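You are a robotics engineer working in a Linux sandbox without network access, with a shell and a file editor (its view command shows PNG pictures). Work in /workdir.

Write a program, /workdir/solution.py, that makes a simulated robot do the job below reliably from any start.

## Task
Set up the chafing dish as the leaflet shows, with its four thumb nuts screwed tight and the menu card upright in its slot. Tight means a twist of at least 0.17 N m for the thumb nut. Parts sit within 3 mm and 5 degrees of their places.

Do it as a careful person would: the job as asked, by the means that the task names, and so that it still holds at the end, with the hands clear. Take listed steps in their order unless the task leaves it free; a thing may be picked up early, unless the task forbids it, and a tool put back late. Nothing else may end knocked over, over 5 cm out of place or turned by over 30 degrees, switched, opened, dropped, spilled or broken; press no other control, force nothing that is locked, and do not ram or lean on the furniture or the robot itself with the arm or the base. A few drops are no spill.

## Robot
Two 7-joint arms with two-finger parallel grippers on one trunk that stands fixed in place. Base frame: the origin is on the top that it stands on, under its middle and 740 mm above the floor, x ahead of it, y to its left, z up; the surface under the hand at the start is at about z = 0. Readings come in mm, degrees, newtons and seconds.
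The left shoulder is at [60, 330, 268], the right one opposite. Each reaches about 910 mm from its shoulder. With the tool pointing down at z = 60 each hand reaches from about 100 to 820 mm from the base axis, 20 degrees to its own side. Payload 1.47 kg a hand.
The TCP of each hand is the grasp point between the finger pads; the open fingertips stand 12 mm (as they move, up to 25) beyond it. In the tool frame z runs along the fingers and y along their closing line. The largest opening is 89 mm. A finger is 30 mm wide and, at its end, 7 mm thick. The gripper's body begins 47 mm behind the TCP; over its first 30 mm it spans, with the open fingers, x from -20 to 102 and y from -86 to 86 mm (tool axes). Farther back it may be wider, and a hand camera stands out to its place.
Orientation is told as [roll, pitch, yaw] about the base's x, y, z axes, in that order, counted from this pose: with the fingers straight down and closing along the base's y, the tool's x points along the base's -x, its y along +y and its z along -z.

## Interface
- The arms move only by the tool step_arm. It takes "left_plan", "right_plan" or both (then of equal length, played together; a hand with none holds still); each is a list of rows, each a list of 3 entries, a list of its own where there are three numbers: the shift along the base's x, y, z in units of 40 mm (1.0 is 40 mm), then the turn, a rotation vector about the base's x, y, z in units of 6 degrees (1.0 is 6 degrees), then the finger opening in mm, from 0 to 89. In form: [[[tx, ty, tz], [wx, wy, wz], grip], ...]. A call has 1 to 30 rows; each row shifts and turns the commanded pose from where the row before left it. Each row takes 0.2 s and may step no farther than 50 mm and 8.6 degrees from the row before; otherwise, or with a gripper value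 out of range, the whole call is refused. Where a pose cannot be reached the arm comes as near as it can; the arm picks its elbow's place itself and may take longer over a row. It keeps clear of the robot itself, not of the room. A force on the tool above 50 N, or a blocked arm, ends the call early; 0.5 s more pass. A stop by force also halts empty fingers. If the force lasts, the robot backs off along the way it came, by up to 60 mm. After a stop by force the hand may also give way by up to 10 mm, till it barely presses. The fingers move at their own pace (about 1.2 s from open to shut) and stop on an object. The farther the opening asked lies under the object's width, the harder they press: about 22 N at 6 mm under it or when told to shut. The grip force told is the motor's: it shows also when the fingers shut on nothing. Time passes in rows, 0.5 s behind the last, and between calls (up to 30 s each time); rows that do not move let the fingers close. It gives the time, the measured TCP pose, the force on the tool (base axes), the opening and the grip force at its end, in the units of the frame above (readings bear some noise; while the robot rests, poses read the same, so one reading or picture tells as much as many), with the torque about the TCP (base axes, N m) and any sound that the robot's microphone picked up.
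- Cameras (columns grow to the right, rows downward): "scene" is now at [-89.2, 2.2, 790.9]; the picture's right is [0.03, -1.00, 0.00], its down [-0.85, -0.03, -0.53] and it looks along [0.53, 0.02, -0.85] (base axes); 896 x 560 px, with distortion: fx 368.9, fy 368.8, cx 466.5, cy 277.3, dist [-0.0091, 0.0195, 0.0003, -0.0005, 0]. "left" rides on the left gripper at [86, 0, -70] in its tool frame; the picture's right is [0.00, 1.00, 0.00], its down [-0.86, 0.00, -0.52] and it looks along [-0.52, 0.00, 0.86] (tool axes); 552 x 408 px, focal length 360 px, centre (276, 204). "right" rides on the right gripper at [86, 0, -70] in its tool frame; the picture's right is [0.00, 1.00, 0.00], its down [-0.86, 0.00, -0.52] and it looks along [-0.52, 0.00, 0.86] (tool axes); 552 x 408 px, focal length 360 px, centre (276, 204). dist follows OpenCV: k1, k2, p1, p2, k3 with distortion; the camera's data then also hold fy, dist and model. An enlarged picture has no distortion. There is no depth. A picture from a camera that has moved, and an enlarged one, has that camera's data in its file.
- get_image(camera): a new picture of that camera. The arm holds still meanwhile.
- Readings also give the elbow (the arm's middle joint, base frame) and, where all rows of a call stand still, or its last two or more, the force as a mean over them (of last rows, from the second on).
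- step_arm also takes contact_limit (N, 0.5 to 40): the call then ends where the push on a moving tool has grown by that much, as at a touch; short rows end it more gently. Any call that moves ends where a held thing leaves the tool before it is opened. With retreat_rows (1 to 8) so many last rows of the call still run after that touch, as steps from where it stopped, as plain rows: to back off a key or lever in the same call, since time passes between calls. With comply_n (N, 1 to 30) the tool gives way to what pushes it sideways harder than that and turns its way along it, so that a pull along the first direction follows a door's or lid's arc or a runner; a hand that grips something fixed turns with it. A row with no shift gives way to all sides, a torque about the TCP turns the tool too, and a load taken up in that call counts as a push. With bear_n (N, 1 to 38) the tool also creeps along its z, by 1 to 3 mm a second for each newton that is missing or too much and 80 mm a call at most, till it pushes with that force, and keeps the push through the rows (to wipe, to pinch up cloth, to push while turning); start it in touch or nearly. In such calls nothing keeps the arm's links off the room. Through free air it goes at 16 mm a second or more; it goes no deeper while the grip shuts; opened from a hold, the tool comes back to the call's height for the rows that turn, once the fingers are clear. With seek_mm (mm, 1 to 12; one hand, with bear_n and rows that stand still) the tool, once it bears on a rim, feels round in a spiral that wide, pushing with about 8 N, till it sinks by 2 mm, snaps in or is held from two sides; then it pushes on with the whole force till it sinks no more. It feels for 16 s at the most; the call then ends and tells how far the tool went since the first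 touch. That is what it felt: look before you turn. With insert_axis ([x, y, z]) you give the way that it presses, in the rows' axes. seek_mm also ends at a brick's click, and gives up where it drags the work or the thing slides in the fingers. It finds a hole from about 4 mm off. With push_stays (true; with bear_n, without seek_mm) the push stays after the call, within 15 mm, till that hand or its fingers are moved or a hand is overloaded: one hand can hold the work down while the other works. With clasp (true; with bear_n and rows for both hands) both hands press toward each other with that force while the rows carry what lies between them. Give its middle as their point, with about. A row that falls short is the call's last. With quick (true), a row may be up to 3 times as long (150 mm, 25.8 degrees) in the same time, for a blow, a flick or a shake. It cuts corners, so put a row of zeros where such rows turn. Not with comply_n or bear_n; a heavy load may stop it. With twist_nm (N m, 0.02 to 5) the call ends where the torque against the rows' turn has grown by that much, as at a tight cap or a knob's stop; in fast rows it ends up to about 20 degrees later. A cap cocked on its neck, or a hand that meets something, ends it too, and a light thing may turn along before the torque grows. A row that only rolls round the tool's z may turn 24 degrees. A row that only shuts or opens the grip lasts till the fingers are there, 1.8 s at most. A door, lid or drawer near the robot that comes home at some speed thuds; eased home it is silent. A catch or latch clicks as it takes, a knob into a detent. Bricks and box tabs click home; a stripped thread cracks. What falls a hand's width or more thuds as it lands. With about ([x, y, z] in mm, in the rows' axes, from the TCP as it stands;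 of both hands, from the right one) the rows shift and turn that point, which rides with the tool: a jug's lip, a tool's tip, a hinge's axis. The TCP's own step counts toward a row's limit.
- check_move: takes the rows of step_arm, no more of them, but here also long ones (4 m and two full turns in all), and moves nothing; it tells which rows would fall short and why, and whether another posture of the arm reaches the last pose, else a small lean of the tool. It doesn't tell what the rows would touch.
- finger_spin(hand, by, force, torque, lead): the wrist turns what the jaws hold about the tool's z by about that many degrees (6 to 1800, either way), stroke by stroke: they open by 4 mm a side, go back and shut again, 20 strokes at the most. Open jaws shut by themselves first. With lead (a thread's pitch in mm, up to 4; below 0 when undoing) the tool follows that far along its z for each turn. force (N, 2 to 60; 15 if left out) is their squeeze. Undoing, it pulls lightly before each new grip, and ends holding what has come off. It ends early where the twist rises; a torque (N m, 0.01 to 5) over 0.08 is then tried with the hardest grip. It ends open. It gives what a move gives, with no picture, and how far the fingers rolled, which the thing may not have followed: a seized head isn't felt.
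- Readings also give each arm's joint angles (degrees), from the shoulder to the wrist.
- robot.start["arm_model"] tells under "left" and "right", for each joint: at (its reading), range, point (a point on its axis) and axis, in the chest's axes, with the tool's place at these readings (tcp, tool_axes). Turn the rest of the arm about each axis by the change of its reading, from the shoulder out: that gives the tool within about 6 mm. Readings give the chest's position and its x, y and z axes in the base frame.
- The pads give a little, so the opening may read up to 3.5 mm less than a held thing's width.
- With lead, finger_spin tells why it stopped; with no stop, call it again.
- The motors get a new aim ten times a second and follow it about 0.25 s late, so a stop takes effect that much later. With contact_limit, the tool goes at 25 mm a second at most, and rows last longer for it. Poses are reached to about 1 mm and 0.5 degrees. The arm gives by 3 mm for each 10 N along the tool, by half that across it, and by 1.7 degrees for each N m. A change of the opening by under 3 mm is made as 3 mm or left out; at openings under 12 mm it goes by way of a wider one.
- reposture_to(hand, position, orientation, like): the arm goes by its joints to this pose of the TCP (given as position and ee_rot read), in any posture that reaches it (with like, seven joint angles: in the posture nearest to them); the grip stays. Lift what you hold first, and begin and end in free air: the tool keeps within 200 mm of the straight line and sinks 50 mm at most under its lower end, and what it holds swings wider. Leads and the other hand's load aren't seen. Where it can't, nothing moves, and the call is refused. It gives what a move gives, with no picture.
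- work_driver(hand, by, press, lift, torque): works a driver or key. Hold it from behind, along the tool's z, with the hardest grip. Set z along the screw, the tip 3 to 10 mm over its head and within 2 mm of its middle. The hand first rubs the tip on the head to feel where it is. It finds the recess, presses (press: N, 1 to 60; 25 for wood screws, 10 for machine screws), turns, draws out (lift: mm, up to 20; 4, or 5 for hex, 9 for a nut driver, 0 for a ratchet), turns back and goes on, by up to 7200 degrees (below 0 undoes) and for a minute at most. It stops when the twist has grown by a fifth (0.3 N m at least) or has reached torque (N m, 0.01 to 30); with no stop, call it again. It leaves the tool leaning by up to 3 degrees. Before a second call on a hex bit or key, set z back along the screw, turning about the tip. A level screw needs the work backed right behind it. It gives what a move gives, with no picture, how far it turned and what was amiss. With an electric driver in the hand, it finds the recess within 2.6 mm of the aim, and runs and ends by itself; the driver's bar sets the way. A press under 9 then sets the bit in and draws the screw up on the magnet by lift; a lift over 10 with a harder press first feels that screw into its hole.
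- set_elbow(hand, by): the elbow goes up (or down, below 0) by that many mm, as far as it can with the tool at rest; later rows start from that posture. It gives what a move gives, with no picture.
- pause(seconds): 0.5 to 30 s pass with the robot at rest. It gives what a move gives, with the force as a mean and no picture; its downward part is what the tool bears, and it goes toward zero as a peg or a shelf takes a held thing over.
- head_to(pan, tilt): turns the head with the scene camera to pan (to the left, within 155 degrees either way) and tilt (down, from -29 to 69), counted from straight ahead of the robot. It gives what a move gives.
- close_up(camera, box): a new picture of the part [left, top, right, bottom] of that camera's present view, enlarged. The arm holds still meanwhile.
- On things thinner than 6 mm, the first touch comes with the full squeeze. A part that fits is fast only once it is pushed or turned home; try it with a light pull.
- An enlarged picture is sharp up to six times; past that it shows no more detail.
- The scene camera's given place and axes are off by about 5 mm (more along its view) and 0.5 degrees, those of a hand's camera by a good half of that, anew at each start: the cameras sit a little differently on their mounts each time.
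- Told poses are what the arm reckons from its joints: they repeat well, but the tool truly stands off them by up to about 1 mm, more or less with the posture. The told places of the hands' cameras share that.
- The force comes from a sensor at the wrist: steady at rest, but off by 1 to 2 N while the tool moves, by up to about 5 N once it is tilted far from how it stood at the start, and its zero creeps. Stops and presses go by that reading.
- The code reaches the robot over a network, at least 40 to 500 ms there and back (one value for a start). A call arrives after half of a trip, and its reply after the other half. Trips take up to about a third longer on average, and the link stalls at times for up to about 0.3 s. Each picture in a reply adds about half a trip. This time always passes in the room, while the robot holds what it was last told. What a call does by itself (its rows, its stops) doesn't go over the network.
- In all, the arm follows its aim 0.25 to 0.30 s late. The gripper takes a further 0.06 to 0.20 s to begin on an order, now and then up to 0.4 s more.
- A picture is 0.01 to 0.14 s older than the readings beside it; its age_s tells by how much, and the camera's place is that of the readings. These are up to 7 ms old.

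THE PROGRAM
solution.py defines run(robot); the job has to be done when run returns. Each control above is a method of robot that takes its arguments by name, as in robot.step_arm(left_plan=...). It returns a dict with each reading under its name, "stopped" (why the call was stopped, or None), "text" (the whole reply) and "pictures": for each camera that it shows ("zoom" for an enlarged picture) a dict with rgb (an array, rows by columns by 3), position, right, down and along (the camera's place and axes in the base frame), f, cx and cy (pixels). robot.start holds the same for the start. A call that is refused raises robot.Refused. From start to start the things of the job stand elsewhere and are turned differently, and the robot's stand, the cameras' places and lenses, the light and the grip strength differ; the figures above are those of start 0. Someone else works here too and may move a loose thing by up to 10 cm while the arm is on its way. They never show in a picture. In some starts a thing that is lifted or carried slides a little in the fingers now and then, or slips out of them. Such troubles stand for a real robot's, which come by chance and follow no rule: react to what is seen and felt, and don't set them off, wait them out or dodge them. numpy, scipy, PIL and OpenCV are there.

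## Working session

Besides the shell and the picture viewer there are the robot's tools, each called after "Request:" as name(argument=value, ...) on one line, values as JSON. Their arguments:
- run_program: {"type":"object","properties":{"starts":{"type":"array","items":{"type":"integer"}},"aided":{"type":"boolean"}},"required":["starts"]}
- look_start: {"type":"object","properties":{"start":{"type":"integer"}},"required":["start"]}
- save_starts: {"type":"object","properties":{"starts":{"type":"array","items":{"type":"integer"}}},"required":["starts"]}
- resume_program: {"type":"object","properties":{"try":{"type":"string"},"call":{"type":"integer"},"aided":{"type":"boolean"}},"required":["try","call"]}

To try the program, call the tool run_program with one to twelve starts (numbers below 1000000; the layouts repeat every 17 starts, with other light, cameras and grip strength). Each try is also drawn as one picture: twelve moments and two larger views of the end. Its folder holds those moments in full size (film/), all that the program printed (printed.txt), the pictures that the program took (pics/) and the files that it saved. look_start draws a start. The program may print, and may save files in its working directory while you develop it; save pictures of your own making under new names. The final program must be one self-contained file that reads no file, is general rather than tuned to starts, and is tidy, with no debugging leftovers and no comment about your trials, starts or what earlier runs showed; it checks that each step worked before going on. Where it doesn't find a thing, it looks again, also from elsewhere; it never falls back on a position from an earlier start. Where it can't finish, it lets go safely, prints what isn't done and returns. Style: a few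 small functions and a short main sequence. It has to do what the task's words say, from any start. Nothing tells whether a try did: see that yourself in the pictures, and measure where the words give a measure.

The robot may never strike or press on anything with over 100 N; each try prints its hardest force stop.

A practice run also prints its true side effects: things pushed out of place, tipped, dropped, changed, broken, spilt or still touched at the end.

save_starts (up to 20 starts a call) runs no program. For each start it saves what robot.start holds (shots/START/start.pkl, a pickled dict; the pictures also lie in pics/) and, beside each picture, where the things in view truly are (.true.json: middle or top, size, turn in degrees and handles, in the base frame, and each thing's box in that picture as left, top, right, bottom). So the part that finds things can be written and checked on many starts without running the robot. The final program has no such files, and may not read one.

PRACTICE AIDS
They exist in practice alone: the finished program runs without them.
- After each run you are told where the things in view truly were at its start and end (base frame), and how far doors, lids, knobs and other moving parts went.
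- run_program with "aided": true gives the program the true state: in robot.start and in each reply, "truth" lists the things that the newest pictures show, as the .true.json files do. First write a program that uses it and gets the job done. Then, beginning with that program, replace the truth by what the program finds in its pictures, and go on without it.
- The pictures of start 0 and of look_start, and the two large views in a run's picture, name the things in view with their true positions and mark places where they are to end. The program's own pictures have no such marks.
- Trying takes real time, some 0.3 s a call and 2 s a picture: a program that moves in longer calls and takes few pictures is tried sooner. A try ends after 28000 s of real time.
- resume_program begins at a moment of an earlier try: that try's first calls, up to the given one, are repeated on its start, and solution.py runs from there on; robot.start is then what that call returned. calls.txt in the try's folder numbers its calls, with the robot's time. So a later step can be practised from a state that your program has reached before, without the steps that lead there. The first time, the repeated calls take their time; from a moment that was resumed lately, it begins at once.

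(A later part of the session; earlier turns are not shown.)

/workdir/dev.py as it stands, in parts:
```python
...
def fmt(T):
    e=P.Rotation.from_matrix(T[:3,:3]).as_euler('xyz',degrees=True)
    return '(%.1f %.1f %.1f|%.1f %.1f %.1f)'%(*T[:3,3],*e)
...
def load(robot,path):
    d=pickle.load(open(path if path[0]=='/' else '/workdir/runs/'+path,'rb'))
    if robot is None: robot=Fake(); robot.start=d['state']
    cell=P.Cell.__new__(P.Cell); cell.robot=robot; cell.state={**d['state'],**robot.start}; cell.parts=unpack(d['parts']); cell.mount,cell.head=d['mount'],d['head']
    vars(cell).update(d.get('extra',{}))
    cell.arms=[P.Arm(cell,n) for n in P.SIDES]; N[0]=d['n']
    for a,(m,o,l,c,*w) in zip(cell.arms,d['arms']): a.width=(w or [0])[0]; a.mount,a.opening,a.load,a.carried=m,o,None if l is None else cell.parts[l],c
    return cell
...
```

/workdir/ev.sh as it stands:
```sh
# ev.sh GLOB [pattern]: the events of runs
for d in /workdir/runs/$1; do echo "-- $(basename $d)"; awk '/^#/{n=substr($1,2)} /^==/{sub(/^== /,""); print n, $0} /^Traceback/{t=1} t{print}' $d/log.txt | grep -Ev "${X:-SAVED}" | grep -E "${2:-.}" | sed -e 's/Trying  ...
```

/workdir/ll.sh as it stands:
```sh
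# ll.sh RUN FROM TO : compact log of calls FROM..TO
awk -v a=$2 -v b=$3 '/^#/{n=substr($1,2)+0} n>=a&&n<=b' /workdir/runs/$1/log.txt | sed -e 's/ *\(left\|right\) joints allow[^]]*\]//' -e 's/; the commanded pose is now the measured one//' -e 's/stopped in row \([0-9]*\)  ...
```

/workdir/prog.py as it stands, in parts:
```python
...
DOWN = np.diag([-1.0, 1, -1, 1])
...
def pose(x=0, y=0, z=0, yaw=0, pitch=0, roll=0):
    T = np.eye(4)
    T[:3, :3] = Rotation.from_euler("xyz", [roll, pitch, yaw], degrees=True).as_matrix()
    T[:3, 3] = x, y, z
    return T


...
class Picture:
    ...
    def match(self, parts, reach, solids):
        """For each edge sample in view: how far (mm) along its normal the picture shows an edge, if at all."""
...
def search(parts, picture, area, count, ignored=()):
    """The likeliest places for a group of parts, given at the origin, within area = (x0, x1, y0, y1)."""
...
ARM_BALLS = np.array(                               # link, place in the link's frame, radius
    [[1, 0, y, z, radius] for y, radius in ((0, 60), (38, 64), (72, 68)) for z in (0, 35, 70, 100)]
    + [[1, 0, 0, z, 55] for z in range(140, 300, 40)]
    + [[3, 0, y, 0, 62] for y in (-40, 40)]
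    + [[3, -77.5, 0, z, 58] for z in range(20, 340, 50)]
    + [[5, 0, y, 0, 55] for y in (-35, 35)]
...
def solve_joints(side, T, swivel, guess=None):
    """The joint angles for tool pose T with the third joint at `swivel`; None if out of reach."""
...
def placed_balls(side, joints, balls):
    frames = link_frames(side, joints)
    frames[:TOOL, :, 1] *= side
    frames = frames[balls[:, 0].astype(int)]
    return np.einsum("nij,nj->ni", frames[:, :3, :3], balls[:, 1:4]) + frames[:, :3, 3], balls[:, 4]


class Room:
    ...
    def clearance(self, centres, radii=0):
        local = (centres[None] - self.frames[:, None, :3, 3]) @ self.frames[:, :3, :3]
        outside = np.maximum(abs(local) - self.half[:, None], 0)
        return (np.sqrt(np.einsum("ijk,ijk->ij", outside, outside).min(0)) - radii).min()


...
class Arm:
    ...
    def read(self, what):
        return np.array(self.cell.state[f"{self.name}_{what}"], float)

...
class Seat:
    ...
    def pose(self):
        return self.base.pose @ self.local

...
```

```bash
cd /workdir && X='SAVED|PLAN |DONE' W=190 sh ev.sh '036_*'
```

```text
-- 036_start156
536 PRINT the food dish has slipped
542 PLACES food dish lost [269. -10. 32.] [] truth [((269 -11 32) -120 0)]
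552 MAKE food dish [272. -11. 32.] 3 q0.71 [270.1 -11.2 33.8] lean2 truth ((269 -11 32) -120 0) 35s
705 PRINT the menu card has slipped
707 PLACES menu card lost [542. 72. 28.] [[568 92 10]] truth [((573 100 5) 143 96)]
716 MAKE menu card [568. 92. 10.] 3 q0.52 [535.3 71.4 40.3] lean16 truth ((573 100 5) 143 96) 19s
725 MAKE menu card [542. 72. 28.] 3 NONE truth ((573 100 5) 143 96) 20s
733 PRINT the menu card is not where it should be
738 PLACES menu card lost [555. 53. 40.] [] truth [((573 100 5) 143 96)]
747 MAKE menu card [555. 53. 40.] 3 NONE truth ((573 100 5) 143 96) 15s
748 PRINT no menu card can be brought to its place
749 PLACES menu card lost [528. -4. 28.] [] truth [((573 100 5) 143 96)]
759 MAKE menu card [528. -4. 28.] 3 q0.53 [462.6 -19.5 107.9] lean42 truth ((573 100 5) 143 96) 16s
768 PRINT the menu card is not where it should be
774 PLACES menu card lost [464. -18. 107.] [] truth [((573 100 5) 143 96)]
784 MAKE menu card [464. -18. 107.] 3 q0.69 [467.2 -13.1 100.4] lean20 truth ((573 100 5) 143 96) 18s
784 PRINT no menu card can be brought to its place
785 PLACES menu card lost [467. -13. 100.] [] truth [((573 100 5) 143 96)]
795 MAKE menu card [467. -13. 100.] 3 q0.68 [476.7 -28.2 75.6] lean37 truth ((573 100 5) 143 96) 18s
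795 PRINT no menu card can be brought to its place
796 PLACES menu card lost [477. -28. 76.] [] truth [((573 100 5) 143 96)]
806 MAKE menu card [477. -28. 76.] 3 q0.82 [465.5 -27.9 41.3] lean39 truth ((573 100 5) 143 96) 17s
806 PRINT no menu card can be brought to its place
806 FAILED the menu card doesn't get into its place
-- 036_start157
431 PRINT the thumb nut has slipped
433 PLACES thumb nut lost [411. -0. 9.] [[340 -82 10]] truth [((338 -80 12) 140 88)]
450 MAKE thumb nut [340. -82. 10.] 3 q0.70 [338.5 -80.4 12.7] lean87 truth ((338 -80 12) 140 88) 28s
452 PRINT no thumb nut can be brought to its place
453 PLACES thumb nut lost [338. -80. 13.] [] truth [((338 -80 12) 140 88)]
470 MAKE thumb nut [338. -80. 13.] 3 q0.64 [339.2 -81.1 12. ] lean87 truth ((338 -80 12) 140 88) 29s
470 PRINT no thumb nut can be brought to its place
471 PLACES thumb nut lost [339. -81. 12.] [] truth [((338 -80 12) 140 88)]
489 MAKE thumb nut [339. -81. 12.] 3 q0.67 [338.9 -80.9 12.4] lean87 truth ((338 -80 12) 140 88) 29s
489 PRINT no thumb nut can be brought to its place
490 PLACES thumb nut lost [339. -81. 12.] [] truth [((338 -80 12) 140 88)]
508 MAKE thumb nut [339. -81. 12.] 3 q0.67 [338.9 -81. 12.2] lean87 truth ((338 -80 12) 140 88) 29s
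508 PRINT no thumb nut can be brought to its place
509 PLACES thumb nut lost [339. -81. 12.] [] truth [((338 -80 12) 140 88)]
527 MAKE thumb nut [339. -81. 12.] 3 q0.64 [338.9 -80.9 12.3] lean87 truth ((338 -80 12) 140 88) 29s
527 PRINT no thumb nut can be brought to its place
528 PLACES thumb nut lost [339. -81. 12.] [] truth [((338 -80 12) 140 88)]
546 MAKE thumb nut [339. -81. 12.] 3 q0.62 [338.1 -81.4 12.2] lean5 truth ((338 -80 12) 140 88) 31s
546 PRINT no thumb nut can be brought to its place
546 FAILED the thumb nut doesn't get into its place
-- 036_start159
56 PRINT the fuel can has slipped
58 PLACES fuel can lost [556. 96. 20.] [[518 127 10] [417 265 10]] truth [((520 127 21) 176 0)]
68 MAKE fuel can [518. 127. 10.] 3 q0.81 [520.2 126.5 21.3] lean2 truth ((520 127 21) 176 0) 15s
292 PLACES water pan doubted [ 651. -399. 35.] [[437 -365 25] [130 -214 10]] truth [((644 -433 35) 144 0)]
301 MAKE water pan [ 651. -399. 35.] 3 q1.03 [ 643.8 -433.4 36.4] lean0 truth ((644 -433 35) 144 0) 42s
507 PRINT the water pan has slipped
510 PLACES water pan lost [ 645. -434. 35.] [[643 -440 10]] truth [((638 -427 35) 144 0)]
519 MAKE water pan [ 635. -427. 35.] 3 q1.00 [ 637.9 -428. 36.2] lean0 truth ((638 -427 35) 144 0) 31s
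790 PRINT the menu card has slipped
792 PLACES menu card lost [619. 33. 28.] [[641 97 10]] truth [((610 85 46) 128 0)]
801 MAKE menu card [641. 97. 10.] 3 q1.04 [609.6 84.9 46.7] lean0 truth ((610 85 46) 128 0) 15s
-- 036_start160
348 LEANT on something up to 34 N
349 LEANT on something up to 53 N
350 PRINT the right hand was stopped: stopped in row 1 (right hand): the arm was blocked (upper arm on something outside); the commanded pose is now the measured one
351 LEANT on something up to 5 N
352 LEANT on something up to 14 N
353 PRINT the right arm has no free path
353 PRINT the right arm has no free path
353 PRINT the right arm has no free path
353 PRINT the right arm has no free path
353 PRINT the right arm has no free path
353 PRINT the right arm has no free path
353 FAILED the thumb nut doesn't get into its place
Traceback (most recent call last):
 File "/workdir/dev.py" line 96 in run
 try: fn(Proxy(robot))
 ~~^^^^^^^^^^^^^^
 File "/workdir/dev.py" line 151 in run
 P.print=_print; SAVE[0]='all'; cell=P.Cell(robot); P.get_ready(cell); save(cell,"ready"); P.persist(cell,P.set_tray); job(cell,until)
 ~~~^^^^^^^^^^^^
 File "/workdir/dev.py" line 147 in job
 P.clear_hands(cell)
 ~~~~~~~~~~~~~^^^^^^
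 File "/workdir/prog.py" line 1539 in clear_hands
 arm.park()
 ~~~~~~~~^^
 File "/workdir/prog.py" line 823 in park
 self.travel(PARKED)
 ~~~~~~~~~~~^^^^^^^^
 File "/workdir/prog.py" line 813 in travel
 raise Trouble(f"the {self.name} arm has no free path")
prog.Trouble: the right arm has no free path
-- 036_start161
163 PRINT the leg has slipped
170 PLACES leg lost [662. 39. 99.] [] truth [((661 38 66) 136 0)]
180 MAKE leg [662. 39. 99.] 3 q0.84 [661.1 39.4 65.3] lean1 truth ((661 38 66) 136 0) 16s
353 PRINT the thumb nut is not where it should be
358 PLACES thumb nut lost [494. 160. 9.] [[541 189 10] [434 145 10] [598 -50 25]] truth []
368 MAKE thumb nut [541. 189. 10.] 3 NONE truth ((553 190 10) 131 0) 16s
378 MAKE thumb nut [434. 145. 10.] 3 q0.71 [434.9 145.5 11.8] lean2 truth ((505 217 10) 126 0) 17s
512 PRINT the right hand was stopped: stopped in row 2 (right hand): the force on the tool changed by as much as was asked; the commanded pose now lies on the row's line as far along as the 
-- 036_start163
-- 036_start169
-- 036_start170
```

```bash
cd /workdir && W=200 sh ll.sh 036_start156 530 538; echo; W=200 sh ll.sh 036_start156 696 706; echo;  W=200 sh ll.sh 036_start159 783 791; echo; W=200 sh ll.sh 036_start159 500 508; echo;  W=200 sh ll.sh 036_start161 158 164
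```

```text
#530 pic right
 fit food dish 1 OK q0.62 n122 (268.2 -10.9 0.0|-0.0 0.0 60.4) d [-3.19 -0.81 0. ] [-0. -0. 0.36] err[-0.8 0.1 0. ] yaw0.4 tilt0
#531 r=4x[ -3.8 -0.8 -71.6 0.1 0.2 0.5] g18  -> t1577.2 [292.3 32.1 99.1] [0.2 -0.1 150.3] F [-0.2 0.1 0.2] gap 18.0 0.1
#532 pic right
 fit food dish 1 OK q0.65 n82 (268.3 -10.6 0.0|-0.0 0.0 60.1) d [0.12 0.29 0. ] [-0. -0. -0.3] err[-0.7 0.4 0. ] yaw0.1 tilt0
#533 r=2x[ 0.5 -0.2 -28.5 0.1 -0.2 -0.2] g18 contact_limit=6  -> t1579.7 [292.9 31.4 70.0] [0.2 -0.1 150.3] F [-0.3 -0.1 -0.2] gap 18.0 0.1
#534 r=1x[0 0 0 0 0 0] g0  -> t1581.4 [292.4 31.1 70.4] [0.2 -0.3 150.2] F [0.5 0.0 0.8] gap 4.0 27.0
#535 pic right
 fit food dish 1 OK q0.67 n58 (267.9 -10.8 0.2|-0.0 0.2 60.4) d [0.03 0.5 0.19] [-0.2 0.11 0.33] err[-0. 0.3 0.2] yaw0.4 tilt0
#536 r=3x[ 0. 0. 35. 0. 0. 0.] g0 contact_limit=30  -> t1583.8 [292.7 31.6 100.2] [-0.3 0.1 150.3] F [0.2 0.2 0.0] gap 0.0 21.2 STOP3 the held thing left the tool
== PRINT Trying again: the food dish has slipped
#537 r=6x[0 0 0 0 0 0] g0  -> t1585.9 [292.6 31.6 100.1] [-0.2 0.1 150.3] F [-0.1 0.0 0.0] gap 0.0 21.4
#538 r=1x[0 0 0 0 0 0] g9  -> t1587.4 [292.6 31.6 100.1] [-0.2 0.1 150.3] F [0.0 0.0 -0.1] gap 10.0 0.1

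#696 l=1x[0 0 0 0 0 0] g70  -> t1857.4 [546.2 73.2 175.5] [-0.2 12.1 141.1] F [-0.4 -0.5 0.7] gap 69.5 0.2
#697 pic left
 fit rack 1 OK q0.88 n53 (622.3 11.5 0.0|-0.0 -0.0 141.0) d [ 0.73 -0.47 0. ] [0. 0. 0.] 
#698 l=4x[ 0.8 -0.7 -78.4 -0.1 0.2 -0.2] g34  -> t1859.6 [547.0 72.2 96.1] [-0.1 11.9 140.6] F [-0.7 -0.1 0.8] gap 33.5 0.1
#699 pic left
 fit rack 1 OK q0.88 n49 (622.1 11.5 0.0|-0.0 -0.0 140.9) d [-0.2 0.03 0. ] [ 0. 0. -0.05] 
#700 l=2x[ -0.2 0.4 -21. -0.1 -0. 0.3] g34 contact_limit=6  -> t1861.8 [547.2 72.7 75.9] [0.6 11.9 141.3] F [-0.5 -0.3 0.5] gap 33.5 0.1
#701 l=1x[0 0 0 0 0 0] g0  -> t1863.5 [547.1 72.7 75.8] [0.6 11.9 141.3] F [-0.4 -0.1 0.7] gap 4.0 25.9
#702 pic left
 fit menu card 1 OK q0.78 n60 (546.7 71.9 5.0|-0.2 -0.0 141.4) d [-1.83 0.37 0.01] [ 0.14 -0.1 0.48] err[-2.4 0.9 -0.5] yaw0.4 tilt0
#703 l=3x[ 0. 0. 35. 0. 0. 0.] g0 contact_limit=30  -> t1866.3 [547.0 72.5 110.6] [0.5 11.9 141.3] F [-0.6 0.0 0.4] gap 4.0 25.0
#704 rep left [27 14 0 120 5 35 -16]  -> t1868.0 [542.2 72.7 133.0] [0.6 11.9 141.3] F [-0.6 -0.4 0.7] gap 0.0 22.9 stopped (left hand): the held thing left the tool
#705 l=6x[0 0 0 0 0 0] g0  -> t1870.1 [542.2 72.7 133.0] [0.6 11.9 141.3] F [-0.6 -0.3 0.7] gap 0.0 22.6
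== PRINT Trying again: the menu card has slipped
#706 rep left [26 -16 -45 105 -11 85 0]  -> t1872.2 [441.3 523.7 370.3] [0.5 1.5 -162.8] F [-0.9 0.2 0.2] gap 0.0 22.8

#783 l=4x[ 0.8 -1.1 -78.2 0.1 -0.1 0.2] g34  -> t1746.4 [604.7 97.9 97.9] [0.1 12.0 125.9] F [0.4 -0.7 -0.9] gap 34.1 0.0
#784 pic left
 fit rack 1 OK q0.62 n50 (661.3 19.3 0.0|0.0 -0.0 126.0) d [0.06 0.11 0. ] [ 0. 0. -0.02] 
#785 l=2x[ -0.4 -0.2 -22.8 0.1 -0.1 0.1] g34 contact_limit=6  -> t1748.1 [603.8 98.0 74.6] [-0.3 12.2 126.3] F [0.7 -0.6 -0.8] gap 34.1 0.0
#786 l=1x[0 0 0 0 0 0] g0  -> t1749.8 [603.8 98.0 74.6] [-0.3 12.2 126.3] F [0.6 -0.6 -0.8] gap 4.0 25.9
#787 pic left
 fit menu card 1 OK q0.70 n71 (605.1 96.4 5.0|-0.2 0.0 126.3) d [-0.18 0.42 -0. ] [ 0.15 -0.2 0.31] err[-0. -0.7 -0.5] yaw0.3 tilt1
#788 l=3x[ 0. 0. 35. 0. 0. 0.] g0 contact_limit=30  -> t1752.1 [604.0 98.1 110.3] [-0.3 12.2 126.3] F [0.5 -0.6 -1.1] gap 4.0 26.1
#789 rep left [23 39 0 77 25 62 -33]  -> t1753.5 [627.2 43.5 126.7] [10.5 12.2 133.9] F [0.0 -0.2 -0.6] gap 0.0 22.7 stopped (left hand): the held thing left the tool
#790 l=6x[0 0 0 0 0 0] g0  -> t1755.3 [627.6 43.7 128.4] [10.5 12.0 133.6] F [0.5 -0.8 -1.1] gap 0.0 22.4
== PRINT Trying again: the menu card has slipped
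#791 rep left [26 -16 -45 105 -11 85 0]  -> t1757.2 [441.2 523.8 370.0] [0.4 1.7 -163.0] F [0.6 -0.5 -0.8] gap 0.0 22.7

#500 r=4x[ 1.6 0. -67.8 -0.2 0.1 -0. ] g18  -> t1378.9 [552.0 -365.3 105.3] [0.1 -0.3 -126.1] F [0.6 -0.2 -0.2] gap 18.0 0.1
#501 pic right
 fit water pan 1 OK q0.87 n52 (644.6 -433.4 0.0|-0.0 -0.0 143.9) d [-0.18 0.05 0. ] [-0. 0. 0.01] err[ 0.6 -0.4 0. ] yaw-0.1 tilt0
#502 r=2x[ -1.2 0.3 -32.7 0.3 -0.1 0. ] g18 contact_limit=6  -> t1381.1 [549.8 -365.1 71.4] [-0.2 0.1 -126.1] F [0.8 0.0 -0.3] gap 18.0 0.1
#503 r=1x[0 0 0 0 0 0] g10  -> t1382.3 [549.8 -364.9 72.3] [-0.2 0.1 -126.1] F [0.7 -0.2 -0.3] gap 9.9 0.0
#504 r=4x[-0. 0. -5. 0. 0. 0.] g10 contact_limit=3  -> t1383.7 [550.1 -364.9 71.2] [-0.2 0.1 -126.1] F [0.8 -0.4 0.4] gap 9.9 0.1 STOP4 touch; the commanded pose now lies on the row's line as far alon
#505 r=1x[0 0 0 0 0 0] g0  -> t1384.9 [550.1 -364.9 71.2] [-0.2 0.1 -126.1] F [1.0 -0.5 -0.1] gap 4.0 26.0
#506 pic right
 fit water pan 1 OK q0.90 n36 (644.6 -433.3 0.0|-0.0 0.0 143.9) d [ 0.6 -0.29 0.02] [-0.01 -0.01 0.03] err[ 0.6 -0.3 0. ] yaw-0.1 tilt0
#507 r=10x[ 0. 0. 120. 0. 0. 0.] g0 contact_limit=30  -> t1388.0 [550.3 -365.3 133.6] [0.1 0.3 -126.2] F [1.0 -0.6 0.0] gap 0.0 22.1 STOP6 the held thing left the tool
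== PRINT Trying again: the water pan has slipped
#508 r=6x[0 0 0 0 0 0] g0  -> t1389.9 [550.1 -365.3 133.3] [0.0 0.3 -126.1] F [0.7 -0.7 -0.2] gap 0.0 21.9

#158 r=3x[ -0.5 0. -48.1 0.1 -0.1 0.2] g30  -> t268.2 [659.1 37.8 164.2] [-0.1 12.4 -135.0] F [0.1 0.2 0.1] gap 29.5 0.1
#159 pic right
 fit leg 1 OK q0.92 n68 (660.7 38.7 5.0|-0.0 -0.0 134.8) d [-0.2 -0.18 0. ] [ 0. 0. -0.37] err[-0.3 -0.3 -0.5] yaw-0.2 tilt0
#160 r=3x[ 0.1 -0.5 -52.6 -0.4 0.2 -0.2] g30 contact_limit=6  -> t271.1 [658.7 37.0 110.4] [0.3 12.0 -135.0] F [0.1 0.0 0.1] gap 29.5 0.0
#161 r=1x[0 0 0 0 0 0] g0  -> t272.6 [658.4 37.0 110.4] [0.1 11.8 -135.0] F [-0.1 0.1 0.2] gap 16.0 28.1
#162 pic right
 fit leg 1 OK q0.90 n68 (660.1 38.7 5.0|-0.0 -0.1 134.7) d [-0.3 -0.28 0. ] [ 0.06 0.06 -0.18] err[-0.8 -0.3 -0.5] yaw-0.3 tilt0
#163 r=3x[ 0. 0. 35. 0. 0. 0.] g0 contact_limit=30  -> t274.7 [659.0 36.9 145.6] [0.2 11.8 -135.0] F [0.0 0.2 -0.8] gap 5.5 22.2 STOP3 the held thing left the tool
== PRINT Trying again: the leg has slipped
#164 r=6x[0 0 0 0 0 0] g0  -> t276.5 [658.9 36.8 145.3] [0.2 11.8 -135.0] F [-0.2 0.0 -0.7] gap 5.5 26.2
```

```bash
cd /workdir && W=220 sh ll.sh 036_start160 336 353
```

```text
#336 pic right
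 fit thumb nut 1 OK q0.93 n56 (440.4 195.0 -0.0|-0.0 0.0 -0.4) d [-0.57 -0.55 -0. ] [-0.02 0.01 0. ] err[-95.6 -3. -1.3] yaw-0.4 tilt0
#337 r=3x[ 0. 0. 35. 0. 0. 0.] g0 contact_limit=30  -> t692.2 [440.4 195.6 62.5] [-0.2 -0.2 164.6] F [-0.3 0.0 -0.5] gap 23.6 28.3
#338 rep right [54 38 0 79 0 63 69]  -> t693.5 [435.0 188.5 132.2] [-0.3 -0.2 164.6] F [0.1 -0.3 -1.2] gap 23.6 28.8
#339 rep right [28 9 -20 104 5 68 35]  -> t695.7 [570.8 -239.8 243.1] [-0.9 -1.1 151.6] F [-0.1 0.0 -0.4] gap 23.6 28.0
#340 rep right [28 12 -20 104 5 65 35]  -> t697.4 [581.9 -240.4 220.8] [-0.3 -0.1 151.6] F [0.0 -0.1 -0.5] gap 23.6 27.6
#341 pic right
 fit burner tray 9 OK q0.62 n362 (523.4 -103.0 0.0|0.0 -0.0 136.6) d [ 0.14 -0.39 -0. ] [-0. 0. 0.03] err[-0.1 0. 0. ] yaw0.6 tilt0
#342 pic right
 load thumb nut OK q0.92 n56 (581.4 -240.8 193.3|0.0 -0.1 -13.4) d [0. 0. 0.] [-0. 0. -0.] err[ 43.4 -344.8 192.1] yaw-0.4 tilt0 vs0
#343 r=3x[ 0.4 0.2 -42.3 -0. 0.1 0. ] g0 contact_limit=8  -> t700.1 [581.9 -239.8 178.3] [-0.3 -0.1 151.6] F [-0.3 0.1 -0.6] gap 23.6 28.1
#344 pic right
 fit burner tray 9 OK q0.69 n226 (523.2 -103.1 0.0|0.0 -0.0 136.6) d [-0.22 -0.16 -0. ] [ 0. 0. -0.03] err[-0.3 -0.2 0. ] yaw0.6 tilt0
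#345 pic right
 load thumb nut OK q0.90 n56 (581.4 -240.2 150.8|0.0 -0.1 -13.4) d [-0. 0. 0.] [-0. -0. -0.] err[ 43.4 -344.2 149.6] yaw-0.4 tilt0 vs0
#346 r=1x[ 0.1 -0.6 -12.8 -0. 0.1 -0. ] g0 contact_limit=8  -> t701.7 [582.6 -240.5 165.2] [-0.1 -0.5 151.6] F [-0.1 -0.2 -0.6] gap 23.6 28.1
#347 r=1x[-0.3 0. 0. 0. 0. 0. ] g0  -> t702.5 [582.5 -240.5 165.5] [-0.1 -0.5 151.6] F [0.3 -0.1 -0.4] gap 23.6 28.4
#348 r=5x[ 0. 0. -14. 0. 0. 0.] g0 contact_limit=6  -> t704.3 [581.7 -241.0 157.4] [0.0 -0.4 151.6] F [-0.4 -0.4 0.6] gap 23.6 27.9 STOP5 touch; the commanded pose now lies on the row's line as far along as the tool got
== LEANT on something up to 34 N
#349 finger_spin hand=right by=1080 force=15 torque=0.27 lead=1  -> t721.7 [582.3 -242.3 157.2] [0.4 0.2 -29.2] F [1.2 0.6 -0.1] gap 24.8 27.5 the right upper arm leant on something up to 34 N stops so far: 1 stopped: th
== LEANT on something up to 53 N
#350 r=1x[-0.8 1.4 0. -0.4 0. 0. ] g25  -> t722.7 [581.6 -240.8 159.1] [0.2 -0.1 -29.1] F [-0.1 0.1 -0.2] gap 30.4 0.7 the right upper arm leant on something up to 53 N hardest press of base trunk or arm so far: 51 N sto
== PRINT Trying again: the right hand was stopped: STOP1 the arm was blocked (upper arm on something outside)
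#351 r=1x[0 0 0 0 0 0] g39  -> t724.6 [581.7 -239.1 159.3] [0.2 -0.1 -29.2] F [-0.2 0.2 0.0] gap 39.2 0.1 hardest press of base trunk or arm so far: 51 N stops so far: 2
== LEANT on something up to 5 N
#352 r=4x[-0. -0.1 25. 0. 0. 0. ] g39  -> t726.0 [581.6 -239.3 183.9] [0.2 -0.1 -29.1] F [-0.2 0.2 -0.2] gap 39.2 0.0 the right upper arm leant on something up to 5 N hardest press of base trunk or arm so far: 51 N stops
== LEANT on something up to 14 N
#353 r=4x[ 0. 0. 75. 0. 0. 0.] g50  -> t727.4 [581.5 -239.7 258.2] [0.1 -0.1 -29.2] F [-0.1 0.4 -0.1] gap 50.0 0.0 the right upper arm leant on something up to 14 N hardest press of base trunk or arm so far: 51 N stops s
== PRINT Trying again: the right arm has no free path
== PRINT Trying again: the right arm has no free path
== PRINT Trying again: the right arm has no free path
== PRINT Trying again: the right arm has no free path
== PRINT Trying again: the right arm has no free path
== PRINT Trying again: the right arm has no free path
== FAILED the thumb nut doesn't get into its place
== SAVED failed at call 353
Traceback (most recent call last):
 File "/workdir/dev.py" line 96 in run
 try: fn(Proxy(robot))
 ~~^^^^^^^^^^^^^^
 File "/workdir/dev.py" line 151 in run
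 P.print=_print; SAVE[0]='all'; cell=P.Cell(robot); P.get_ready(cell); save(cell,"ready"); P.persist(cell,P.set_tray); job(cell,until)
 ~~~^^^^^^^^^^^^
 File "/workdir/dev.py" line 147 in job
 P.clear_hands(cell)
 ~~~~~~~~~~~~~^^^^^^
 File "/workdir/prog.py" line 1539 in clear_hands
 arm.park()
 ~~~~~~~~^^
 File "/workdir/prog.py" line 823 in park
 self.travel(PARKED)
 ~~~~~~~~~~~^^^^^^^^
 File "/workdir/prog.py" line 813 in travel
 raise Trouble(f"the {self.name} arm has no free path")
prog.Trouble: the right arm has no free path
```

```bash
cd /workdir && export OMP_NUM_THREADS=1 && grep -A1 '^#349' runs/036_start160/log.txt | cut -c1-700; cat > /tmp/t.py <<'EOF'
import dev
from prog import *
cell=dev.load(None,'036_start160/s/failed.pkl'); arm=cell.arms[1]
print(arm.joints, [ (p.kind.name,dev.fmt(p.pose)) for p in cell.parts if p.kind in EASELS])
room=arm.room()
def cl(j):
    c,r=placed_balls(1,j,ARM_BALLS); d=[room.clearance(c[i:i+1],r[i]) for i in range(len(c))]; i=np.argmin(d); return round(d[i]),ARM_BALLS[i].tolist()
print(cl(arm.joints),cl(np.array([28,12,-20,104,5,65,35.])))
T=pose(582,-241,157,151.6)@DOWN
for sw in range(-80,81,10):
    j=solve_joints(1,T,sw)
    if j is not None: print(sw,j.round(),cl(j))
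EOF
PYTHONPATH=.:$PYTHONPATH python /tmp/t.py; ls runs/036_start160/film
```

```text
#349 finger_spin hand=right by=1080 force=15 torque=0.27 lead=1 
     t721.7/1252 [582.3, -242.3, 157.2] [0.4, 0.2, -29.2] F [1.2, 0.6, -0.1] M [-0.13, 0.02, 0.02] gap 24.8 27.5 the right upper arm leant on something, up to 34 N stops so far: 1 stopped: the arm was blocked (upper arm on something outside); the commanded pose is now the measured one fingers rolled: 150.0 strokes: 3
[  64.    81.1 -117.6   93.    78.7  116.6  175.3] [('leaflet', '(317.8 -357.3 0.0|0.0 0.0 134.0)')]
(-27, [1.0, 0.0, 0.0, 100.0, 60.0]) (37, [1.0, 0.0, 72.0, 0.0, 68.0])
-80 [ 73.  47. -80. 106.  49.  72.   6.] (25, [1.0, 0.0, 0.0, 70.0, 60.0])
-70 [ 69.  35. -70. 107.  37.  64.  13.] (36, [1.0, 0.0, 0.0, 70.0, 60.0])
-60 [ 62.  28. -60. 108.  28.  60.  19.] (40, [1.0, 0.0, 0.0, 35.0, 60.0])
-50 [ 54.  23. -50. 109.  20.  58.  24.] (43, [1.0, 0.0, 0.0, 35.0, 60.0])
-40 [ 46.  20. -40. 109.  15.  57.  28.] (45, [1.0, 0.0, 38.0, 35.0, 64.0])
-30 [ 37.  18. -30. 109.  11.  56.  31.] (40, [1.0, 0.0, 38.0, 35.0, 64.0])
-20 [ 28.  16. -20. 109.   7.  55.  33.] (35, [1.0, 0.0, 72.0, 35.0, 68.0])
-10 [ 19.  16. -10. 110.   3.  55.  36.] (25, [1.0, 0.0, 72.0, 35.0, 68.0])
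0 [ 10.  15.   0. 110.  -0.  55.  38.] (14, [1.0, 0.0, 72.0, 0.0, 68.0])
10 [  0.  16.  10. 110.  -3.  55.  40.] (2, [1.0, 0.0, 72.0, 0.0, 68.0])
20 [ -9.  16.  20. 109.  -7.  55.  43.] (-9, [1.0, 0.0, 72.0, 0.0, 68.0])
30 [-18.  18.  30. 109. -11.  56.  45.] (-18, [1.0, 0.0, 72.0, 0.0, 68.0])
40 [-27.  20.  40. 109. -15.  57.  49.] (-26, [1.0, 0.0, 72.0, 0.0, 68.0])
50 [-35.  23.  50. 109. -20.  58.  52.] (-30, [1.0, 0.0, 72.0, 0.0, 68.0])
60 [-43.  28.  60. 108. -28.  60.  57.] (-31, [1.0, 0.0, 72.0, 0.0, 68.0])
70 [-49.  35.  70. 107. -37.  64.  63.] (-31, [1.0, 0.0, 72.0, 0.0, 68.0])
80 [-54.  47.  80. 106. -49.  72.  70.] (-30, [1.0, 0.0, 72.0, 0.0, 68.0])
00_0s.png
01_54s.png
02_71s.png
03_103s.png
04_158s.png
05_186s.png
06_232s.png
07_273s.png
08_343s.png
09_442s.png
10_573s.png
11_727s.png
```

View /workdir/runs/036_start160/film.png

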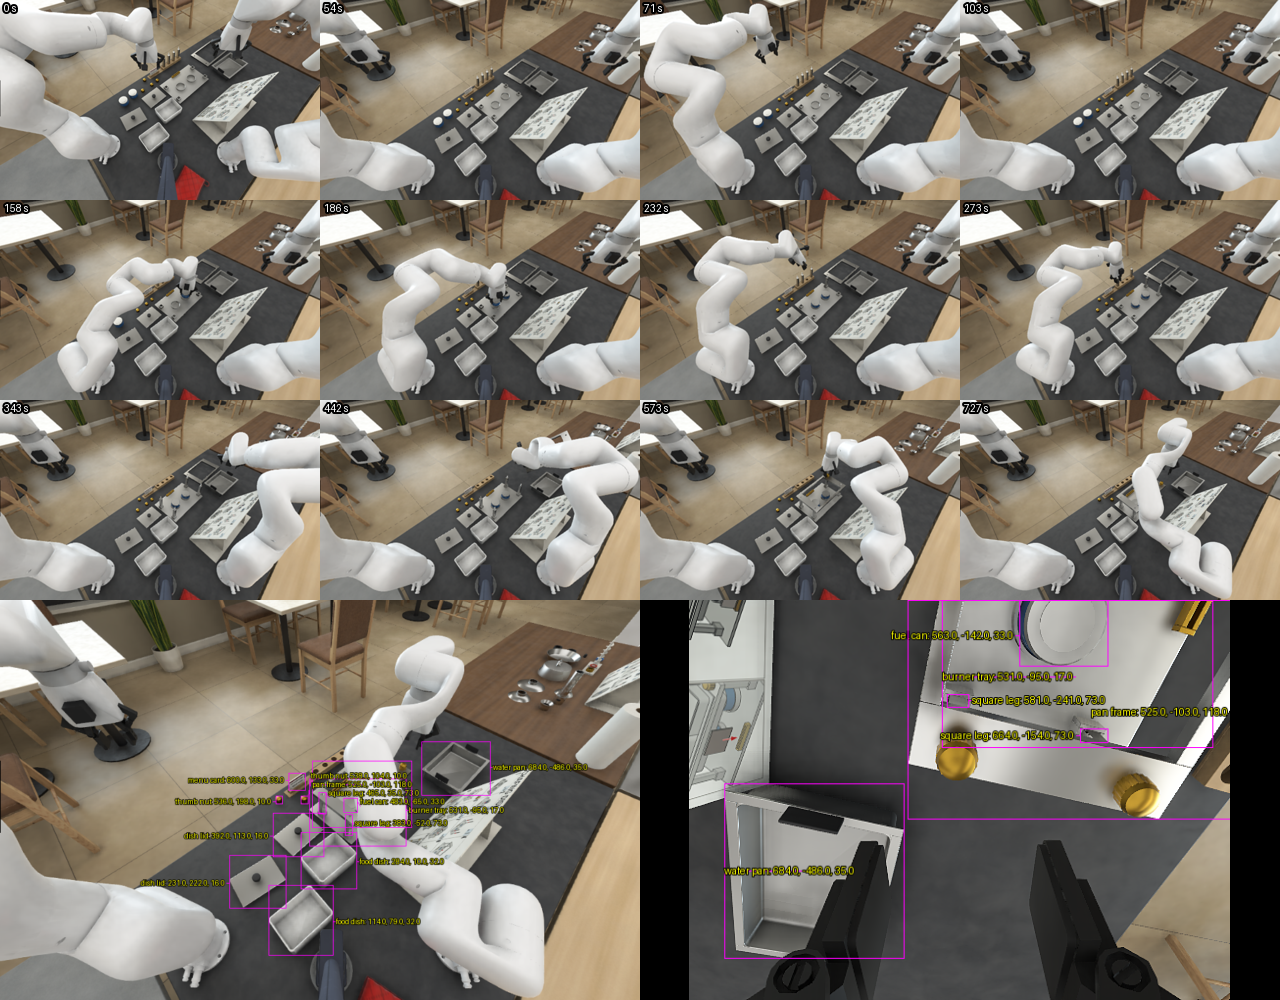

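```bash
cd /workdir && cat > sp.py <<'EOF'
import glob,re,sys
rows=[]
for f in sorted(glob.glob(f'runs/{sys.argv[1]}/log.txt')):
    L=open(f).read().split('\n'); like=None; yaw=None
    for i,l in enumerate(L):
        m=re.search(r'lik=\[(.*?)\]',l)
        if m: like=eval(m[1]); first=True
        if 'finger_spin' in l:
            n=L[i+1]; y=eval(re.findall(r'\[.*?\]',n)[1])[2]; t=float(re.match(r'\s+t([\d.]+)',n)[1])
            rows.append((l.split()[2][5:],like[6],like[:6],f[5:17],l.split()[0],first,round((y-yaw+180)%360-180),round(t-t0),re.sub(r'.*gap \S+ \S+','',n).replace('stopped: ','').replace('fingers ','')[-75:])); first=False
        m=re.match(r'\s+t([\d.]+)/\d+ \[.*?\] \[.*?, .*?, (.*?)\]',l)
        if m: yaw=float(m[2]); t0=float(m[1])
for r in sorted(rows): print(*r)
EOF
python sp.py '03[46]_*' | awk '{$1=substr($1,1,1)}1' | sed 's/_start/_/' | cut -c1-150 | head -130
```

```text
l -83 (13, -11, 0, 130, 0, 61) 034_149 #396 True -71 62 rolled: 970.0 strokes: 6
l -83 (13, -11, 0, 130, 0, 61) 034_149 #398 False 0 60 rolled: 900.0 strokes: 6
l -83 (13, -11, 0, 130, 0, 61) 034_149 #400 False 92 35 olled: 320.0 strokes: 4 the twist at the wrist rose to the torque asked for
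l -73 (53, 11, 0, 105, 0, 64) 034_148 #443 True -90 62 rolled: 990.0 strokes: 7
l -73 (53, 11, 0, 105, 0, 64) 034_148 #445 False -31 61 rolled: 930.0 strokes: 6
l -73 (53, 11, 0, 105, 0, 64) 034_148 #447 False 156 35 olled: 245.0 strokes: 4 the twist at the wrist rose to the torque asked for
l -65 (52, 10, 0, 106, 0, 64) 034_136 #425 True -91 61 rolled: 990.0 strokes: 7
l -65 (52, 10, 0, 106, 0, 64) 034_136 #427 False -10 59 rolled: 910.0 strokes: 6
l -65 (52, 10, 0, 106, 0, 64) 034_136 #429 False 116 33 olled: 214.0 strokes: 4 the twist at the wrist rose to the torque asked for
l -58 (36, 11, 0, 104, 1, 64) 034_150 #397 True -100 63 rolled: 1000.0 strokes: 7
l -58 (36, 11, 0, 104, 1, 64) 034_150 #399 False -29 62 rolled: 930.0 strokes: 6
l -58 (36, 11, 0, 104, 1, 64) 034_150 #401 False 144 34 olled: 270.0 strokes: 4 the twist at the wrist rose to the torque asked for
l -52 (55, 8, 0, 108, 0, 63) 036_156 #458 True -111 65 rolled: 1010.0 strokes: 7
l -52 (55, 8, 0, 108, 0, 63) 036_156 #460 False 0 61 rolled: 900.0 strokes: 6
l -52 (55, 8, 0, 108, 0, 63) 036_156 #462 False 129 34 olled: 274.0 strokes: 4 the twist at the wrist rose to the torque asked for
l -51 (42, 8, 0, 108, 0, 64) 036_156 #424 True -110 64 rolled: 1010.0 strokes: 7
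l -51 (42, 8, 0, 108, 0, 64) 036_156 #426 False 0 61 rolled: 900.0 strokes: 6
l -51 (42, 8, 0, 108, 0, 64) 036_156 #428 False 133 36 olled: 263.0 strokes: 4 the twist at the wrist rose to the torque asked for
l -51 (44, 8, 0, 102, 0, 70) 034_149 #436 True -110 62 rolled: 1010.0 strokes: 7
l -51 (44, 8, 0, 102, 0, 70) 034_149 #438 False 0 61 rolled: 900.0 strokes: 6
l -51 (44, 8, 0, 102, 0, 70) 034_149 #440 False 145 34 olled: 273.0 strokes: 4 the twist at the wrist rose to the torque asked for
l -51 (48, 8, 0, 109, 0, 63) 036_169 #416 True -110 62 rolled: 1010.0 strokes: 7
l -51 (48, 8, 0, 109, 0, 63) 036_169 #418 False 0 61 rolled: 900.0 strokes: 6
l -51 (48, 8, 0, 109, 0, 63) 036_169 #420 False 27 43 olled: 353.0 strokes: 5 the twist at the wrist rose to the torque asked for
l -50 (34, 7, 0, 110, 0, 63) 036_169 #385 True -111 62 rolled: 1010.0 strokes: 7
l -50 (34, 7, 0, 110, 0, 63) 036_169 #387 False 0 60 rolled: 900.0 strokes: 6
l -50 (34, 7, 0, 110, 0, 63) 036_169 #389 False 147 35 olled: 246.0 strokes: 4 the twist at the wrist rose to the torque asked for
l -49 (53, 10, 0, 106, 0, 64) 036_170 #428 True -111 62 rolled: 1010.0 strokes: 7
l -49 (53, 10, 0, 106, 0, 64) 036_170 #430 False -31 61 rolled: 930.0 strokes: 6
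l -49 (53, 10, 0, 106, 0, 64) 036_170 #432 False 173 35 olled: 244.0 strokes: 4 the twist at the wrist rose to the torque asked for
l -47 (39, 8, 0, 109, 0, 63) 036_170 #398 True -110 65 rolled: 1010.0 strokes: 7
l -47 (39, 8, 0, 109, 0, 63) 036_170 #400 False -26 62 rolled: 930.0 strokes: 6
l -47 (39, 8, 0, 109, 0, 63) 036_170 #402 False 144 36 olled: 250.0 strokes: 4 the twist at the wrist rose to the torque asked for
l -44 (49, 9, 0, 107, 0, 64) 034_150 #435 True -110 63 rolled: 1010.0 strokes: 7
l -44 (49, 9, 0, 107, 0, 64) 034_150 #437 False -10 62 rolled: 910.0 strokes: 6
l -44 (49, 9, 0, 107, 0, 64) 034_150 #439 False 126 36 olled: 249.0 strokes: 4 the twist at the wrist rose to the torque asked for
l -41 (35, 8, 0, 108, 0, 64) 036_159 #449 True -120 64 rolled: 1020.0 strokes: 7
l -41 (35, 8, 0, 108, 0, 64) 036_159 #451 False 0 62 rolled: 900.0 strokes: 6
l -41 (35, 8, 0, 108, 0, 64) 036_159 #453 False 132 35 olled: 270.0 strokes: 4 the twist at the wrist rose to the torque asked for
l -38 (37, 11, 0, 105, 0, 64) 036_163 #436 True -120 65 rolled: 1020.0 strokes: 7
l -38 (37, 11, 0, 105, 0, 64) 036_163 #438 False -31 62 rolled: 930.0 strokes: 6
l -38 (37, 11, 0, 105, 0, 64) 036_163 #440 False 159 37 olled: 220.0 strokes: 4 the twist at the wrist rose to the torque asked for
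l -29 (37, 29, 0, 78, 0, 72) 034_149 #365 True -140 62 rolled: 1040.0 strokes: 7
l -29 (37, 29, 0, 78, 0, 72) 034_149 #367 False -10 61 rolled: 910.0 strokes: 6
l -29 (37, 29, 0, 78, 0, 72) 034_149 #369 False 134 34 olled: 205.0 strokes: 4 the twist at the wrist rose to the torque asked for
l -27 (48, 6, 0, 111, 0, 63) 036_159 #482 True -130 64 rolled: 1030.0 strokes: 7
l -27 (48, 6, 0, 111, 0, 63) 036_159 #484 False 0 61 rolled: 900.0 strokes: 6
l -27 (48, 6, 0, 111, 0, 63) 036_159 #486 False 111 33 olled: 235.0 strokes: 4 the twist at the wrist rose to the torque asked for
l -25 (50, 11, 0, 105, 0, 64) 036_163 #468 True -140 63 rolled: 1040.0 strokes: 7
l -25 (50, 11, 0, 105, 0, 64) 036_163 #470 False -31 62 rolled: 930.0 strokes: 6
l -25 (50, 11, 0, 105, 0, 64) 036_163 #472 False 163 33 olled: 183.0 strokes: 4 the twist at the wrist rose to the torque asked for
l -17 (35, 9, 0, 107, 0, 64) 034_145 #378 True -140 64 rolled: 1040.0 strokes: 7
l -17 (35, 9, 0, 107, 0, 64) 034_145 #380 False -28 61 rolled: 930.0 strokes: 6
l -17 (35, 9, 0, 107, 0, 64) 034_145 #382 False -170 34 olled: 225.0 strokes: 4 the twist at the wrist rose to the torque asked for
l -16 (38, 9, 0, 107, 0, 64) 036_161 #431 True -141 65 rolled: 1040.0 strokes: 7
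l -16 (38, 9, 0, 107, 0, 64) 036_161 #433 False -40 63 rolled: 940.0 strokes: 6
l -16 (38, 9, 0, 107, 0, 64) 036_161 #435 False -170 36 olled: 213.0 strokes: 4 the twist at the wrist rose to the torque asked for
l -3 (38, 8, 0, 108, 0, 63) 036_157 #409 True -160 64 rolled: 1060.0 strokes: 7
l -3 (38, 8, 0, 108, 0, 63) 036_157 #411 False 0 61 rolled: 900.0 strokes: 6
l -3 (38, 8, 0, 108, 0, 63) 036_157 #413 False -178 35 olled: 219.0 strokes: 4 the twist at the wrist rose to the torque asked for
l -3 (48, 5, 0, 112, 0, 63) 034_145 #409 True -151 63 rolled: 1050.0 strokes: 7
l -3 (48, 5, 0, 112, 0, 63) 034_145 #411 False -10 61 rolled: 910.0 strokes: 6
l -3 (48, 5, 0, 112, 0, 63) 034_145 #413 False -168 35 olled: 219.0 strokes: 4 the twist at the wrist rose to the torque asked for
l -3 (51, 12, 0, 104, 0, 65) 036_161 #471 True -161 65 rolled: 1060.0 strokes: 7
l -3 (51, 12, 0, 104, 0, 65) 036_161 #473 False -32 62 rolled: 930.0 strokes: 6
l -3 (51, 12, 0, 104, 0, 65) 036_161 #475 False 55 25 olled: 146.0 strokes: 3 the twist at the wrist rose to the torque asked for
l 7 (50, 5, 0, 106, 0, 69) 034_143 #480 True -160 64 rolled: 1060.0 strokes: 7
l 7 (50, 5, 0, 106, 0, 69) 034_143 #482 False -10 60 rolled: 910.0 strokes: 6
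l 7 (50, 5, 0, 106, 0, 69) 034_143 #484 False 130 34 olled: 266.0 strokes: 4 the twist at the wrist rose to the torque asked for
l 27 (51, 12, 0, 104, 0, 65) 034_144 #445 True 180 66 hardest press of base, trunk or arm so far: 36 N rolled: 1080.0 strokes: 7
l 27 (51, 12, 0, 104, 0, 65) 034_144 #447 False -40 60 hardest press of base, trunk or arm so far: 36 N rolled: 940.0 strokes: 6
l 27 (51, 12, 0, 104, 0, 65) 034_144 #449 False 59 25 olled: 147.0 strokes: 3 the twist at the wrist rose to the torque asked for
l 43 (37, 10, 0, 107, 0, 64) 034_144 #410 True 103 62 hardest press of base, trunk or arm so far: 36 N rolled: 645.0 strokes: 9
l 43 (37, 10, 0, 107, 0, 64) 034_144 #412 False 20 63 hardest press of base, trunk or arm so far: 36 N rolled: 880.0 strokes: 6
l 43 (37, 10, 0, 107, 0, 64) 034_144 #414 False 106 65 olled: 644.0 strokes: 7 the twist at the wrist rose to the torque asked for
l 69 (41, 8, 0, 109, 0, 64) 034_139 #449 True 180 62 rolled: 1080.0 strokes: 7
l 69 (41, 8, 0, 109, 0, 64) 034_139 #451 False -50 61 rolled: 950.0 strokes: 6
l 69 (41, 8, 0, 109, 0, 64) 034_139 #453 False 58 36 olled: 328.0 strokes: 4 the twist at the wrist rose to the torque asked for
l 93 (39, 7, 0, 110, 0, 63) 034_148 #410 True 179 66 rolled: 1080.0 strokes: 7
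l 93 (39, 7, 0, 110, 0, 63) 034_148 #412 False -95 64 rolled: 1000.0 strokes: 7
l 93 (39, 7, 0, 110, 0, 63) 034_148 #414 False 111 25 olled: 123.0 strokes: 3 the twist at the wrist rose to the torque asked for
l 96 (11, 11, 0, 104, 0, 64) 034_149 #334 True 180 65 rolled: 1080.0 strokes: 7
l 96 (11, 11, 0, 104, 0, 64) 034_149 #336 False -80 61 rolled: 980.0 strokes: 6
l 96 (11, 11, 0, 104, 0, 64) 034_149 #338 False 98 25 olled: 120.0 strokes: 3 the twist at the wrist rose to the torque asked for
l 97 (55, 8, 0, 108, 0, 63) 034_139 #480 True 180 62 rolled: 1080.0 strokes: 7
l 97 (55, 8, 0, 108, 0, 63) 034_139 #482 False -111 62 rolled: 1010.0 strokes: 7
l 97 (55, 8, 0, 108, 0, 63) 034_139 #484 False 100 30 rolled: 62.0 strokes: 4 the twist at the wrist rose to the torque asked for
l 113 (36, 6, 0, 111, 0, 63) 034_143 #374 True 180 64 rolled: 1080.0 strokes: 7
l 113 (36, 6, 0, 111, 0, 63) 034_143 #376 False -90 62 rolled: 990.0 strokes: 7
l 113 (36, 6, 0, 111, 0, 63) 034_143 #378 False 134 23 rolled: 74.0 strokes: 3 the twist at the wrist rose to the torque asked for
l 117 (39, 8, 0, 108, 0, 64) 034_136 #394 True 180 64 rolled: 1080.0 strokes: 7
l 117 (39, 8, 0, 108, 0, 64) 034_136 #396 False -101 62 rolled: 1000.0 strokes: 7
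l 117 (39, 8, 0, 108, 0, 64) 034_136 #398 False 87 23 rolled: 85.0 strokes: 3 the twist at the wrist rose to the torque asked for
r -109 (15, 31, 0, 76, 0, 73) 036_170 #332 True 180 63 rolled: 1080.0 strokes: 7
r -109 (15, 31, 0, 76, 0, 73) 036_170 #334 False -100 63 rolled: 1000.0 strokes: 7
r -109 (15, 31, 0, 76, 0, 73) 036_170 #336 False 84 23 rolled: 84.0 strokes: 3 the twist at the wrist rose to the torque asked for
r -93 (15, 31, 0, 76, 0, 74) 034_136 #322 True 179 63 rolled: 1080.0 strokes: 7
r -93 (15, 31, 0, 76, 0, 74) 034_136 #324 False -80 61 rolled: 980.0 strokes: 6
r -93 (15, 31, 0, 76, 0, 74) 034_136 #326 False 115 24 olled: 122.0 strokes: 3 the twist at the wrist rose to the torque asked for
r -85 (7, 11, 0, 105, 0, 64) 034_136 #358 True 180 63 rolled: 1080.0 strokes: 7
r -85 (7, 11, 0, 105, 0, 64) 034_136 #360 False -60 60 rolled: 960.0 strokes: 6
r -85 (7, 11, 0, 105, 0, 64) 034_136 #362 False 93 24 olled: 146.0 strokes: 3 the twist at the wrist rose to the torque asked for
r -85 (7, 11, 0, 105, 0, 64) 036_170 #367 True 180 64 rolled: 1080.0 strokes: 7
r -85 (7, 11, 0, 105, 0, 64) 036_170 #369 False -70 62 rolled: 970.0 strokes: 6
r -85 (7, 11, 0, 105, 0, 64) 036_170 #371 False 105 24 olled: 121.0 strokes: 3 the twist at the wrist rose to the torque asked for
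r -72 (43, 28, -40, 88, 19, 72) 034_139 #378 True 180 63 rolled: 1080.0 strokes: 7
r -72 (43, 28, -40, 88, 19, 72) 034_139 #380 False -60 61 rolled: 960.0 strokes: 6
r -72 (43, 28, -40, 88, 19, 72) 034_139 #382 False 93 25 olled: 139.0 strokes: 3 the twist at the wrist rose to the torque asked for
r -67 (16, 34, 0, 72, 0, 74) 034_148 #336 True 180 66 rolled: 1080.0 strokes: 7
r -67 (16, 34, 0, 72, 0, 74) 034_148 #338 False -60 63 rolled: 960.0 strokes: 6
r -67 (16, 34, 0, 72, 0, 74) 034_148 #340 False 70 25 olled: 145.0 strokes: 3 the twist at the wrist rose to the torque asked for
r -60 (9, 15, 0, 99, 0, 66) 034_148 #381 True -172 65 rolled: 1080.0 strokes: 7
r -60 (9, 15, 0, 99, 0, 66) 034_148 #383 False -50 60 rolled: 950.0 strokes: 6
r -60 (9, 15, 0, 99, 0, 66) 034_148 #385 False 76 25 olled: 146.0 strokes: 3 the twist at the wrist rose to the torque asked for
r -51 (15, 38, 0, 64, 0, 78) 034_144 #339 True 180 65 hardest press of base, trunk or arm so far: 36 N rolled: 1080.0 strokes: 7
r -51 (15, 38, 0, 64, 0, 78) 034_144 #341 False -41 62 hardest press of base, trunk or arm so far: 36 N rolled: 940.0 strokes: 6
r -51 (15, 38, 0, 64, 0, 78) 034_144 #343 False 52 26 olled: 146.0 strokes: 3 the twist at the wrist rose to the torque asked for
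r -38 (11, 17, 0, 96, 0, 67) 036_169 #353 True 180 62 rolled: 1080.0 strokes: 7
r -38 (11, 17, 0, 96, 0, 67) 036_169 #355 False -51 60 rolled: 950.0 strokes: 6
r -38 (11, 17, 0, 96, 0, 67) 036_169 #357 False 80 25 olled: 147.0 strokes: 3 the twist at the wrist rose to the torque asked for
r -9 (44, 4, -40, 115, 2, 62) 034_139 #415 True 180 66 rolled: 1080.0 strokes: 7
r -9 (44, 4, -40, 115, 2, 62) 034_139 #417 False 10 60 rolled: 890.0 strokes: 6
r -9 (44, 4, -40, 115, 2, 62) 034_139 #419 False 174 33 olled: 173.0 strokes: 4 the twist at the wrist rose to the torque asked for
r 2 (8, 17, 0, 97, 0, 67) 034_144 #376 True -161 62 hardest press of base, trunk or arm so far: 36 N rolled: 1060.0 strokes: 7
r 2 (8, 17, 0, 97, 0, 67) 034_144 #378 False 0 60 hardest press of base, trunk or arm so far: 36 N rolled: 900.0 strokes: 6
r 2 (8, 17, 0, 97, 0, 67) 034_144 #380 False -165 34 olled: 219.0 strokes: 4 the twist at the wrist rose to the torque asked for
r 6 (14, 28, 0, 80, 0, 72) 034_145 #317 True -161 65 rolled: 1060.0 strokes: 7
r 6 (14, 28, 0, 80, 0, 72) 034_145 #319 False 0 61 rolled: 900.0 strokes: 6
r 6 (14, 28, 0, 80, 0, 72) 034_145 #321 False -180 35 olled: 220.0 strokes: 4 the twist at the wrist rose to the torque asked for
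r 8 (30, 34, -20, 73, 12, 75) 036_160 #317 True -160 63 rolled: 1060.0 strokes: 7
```

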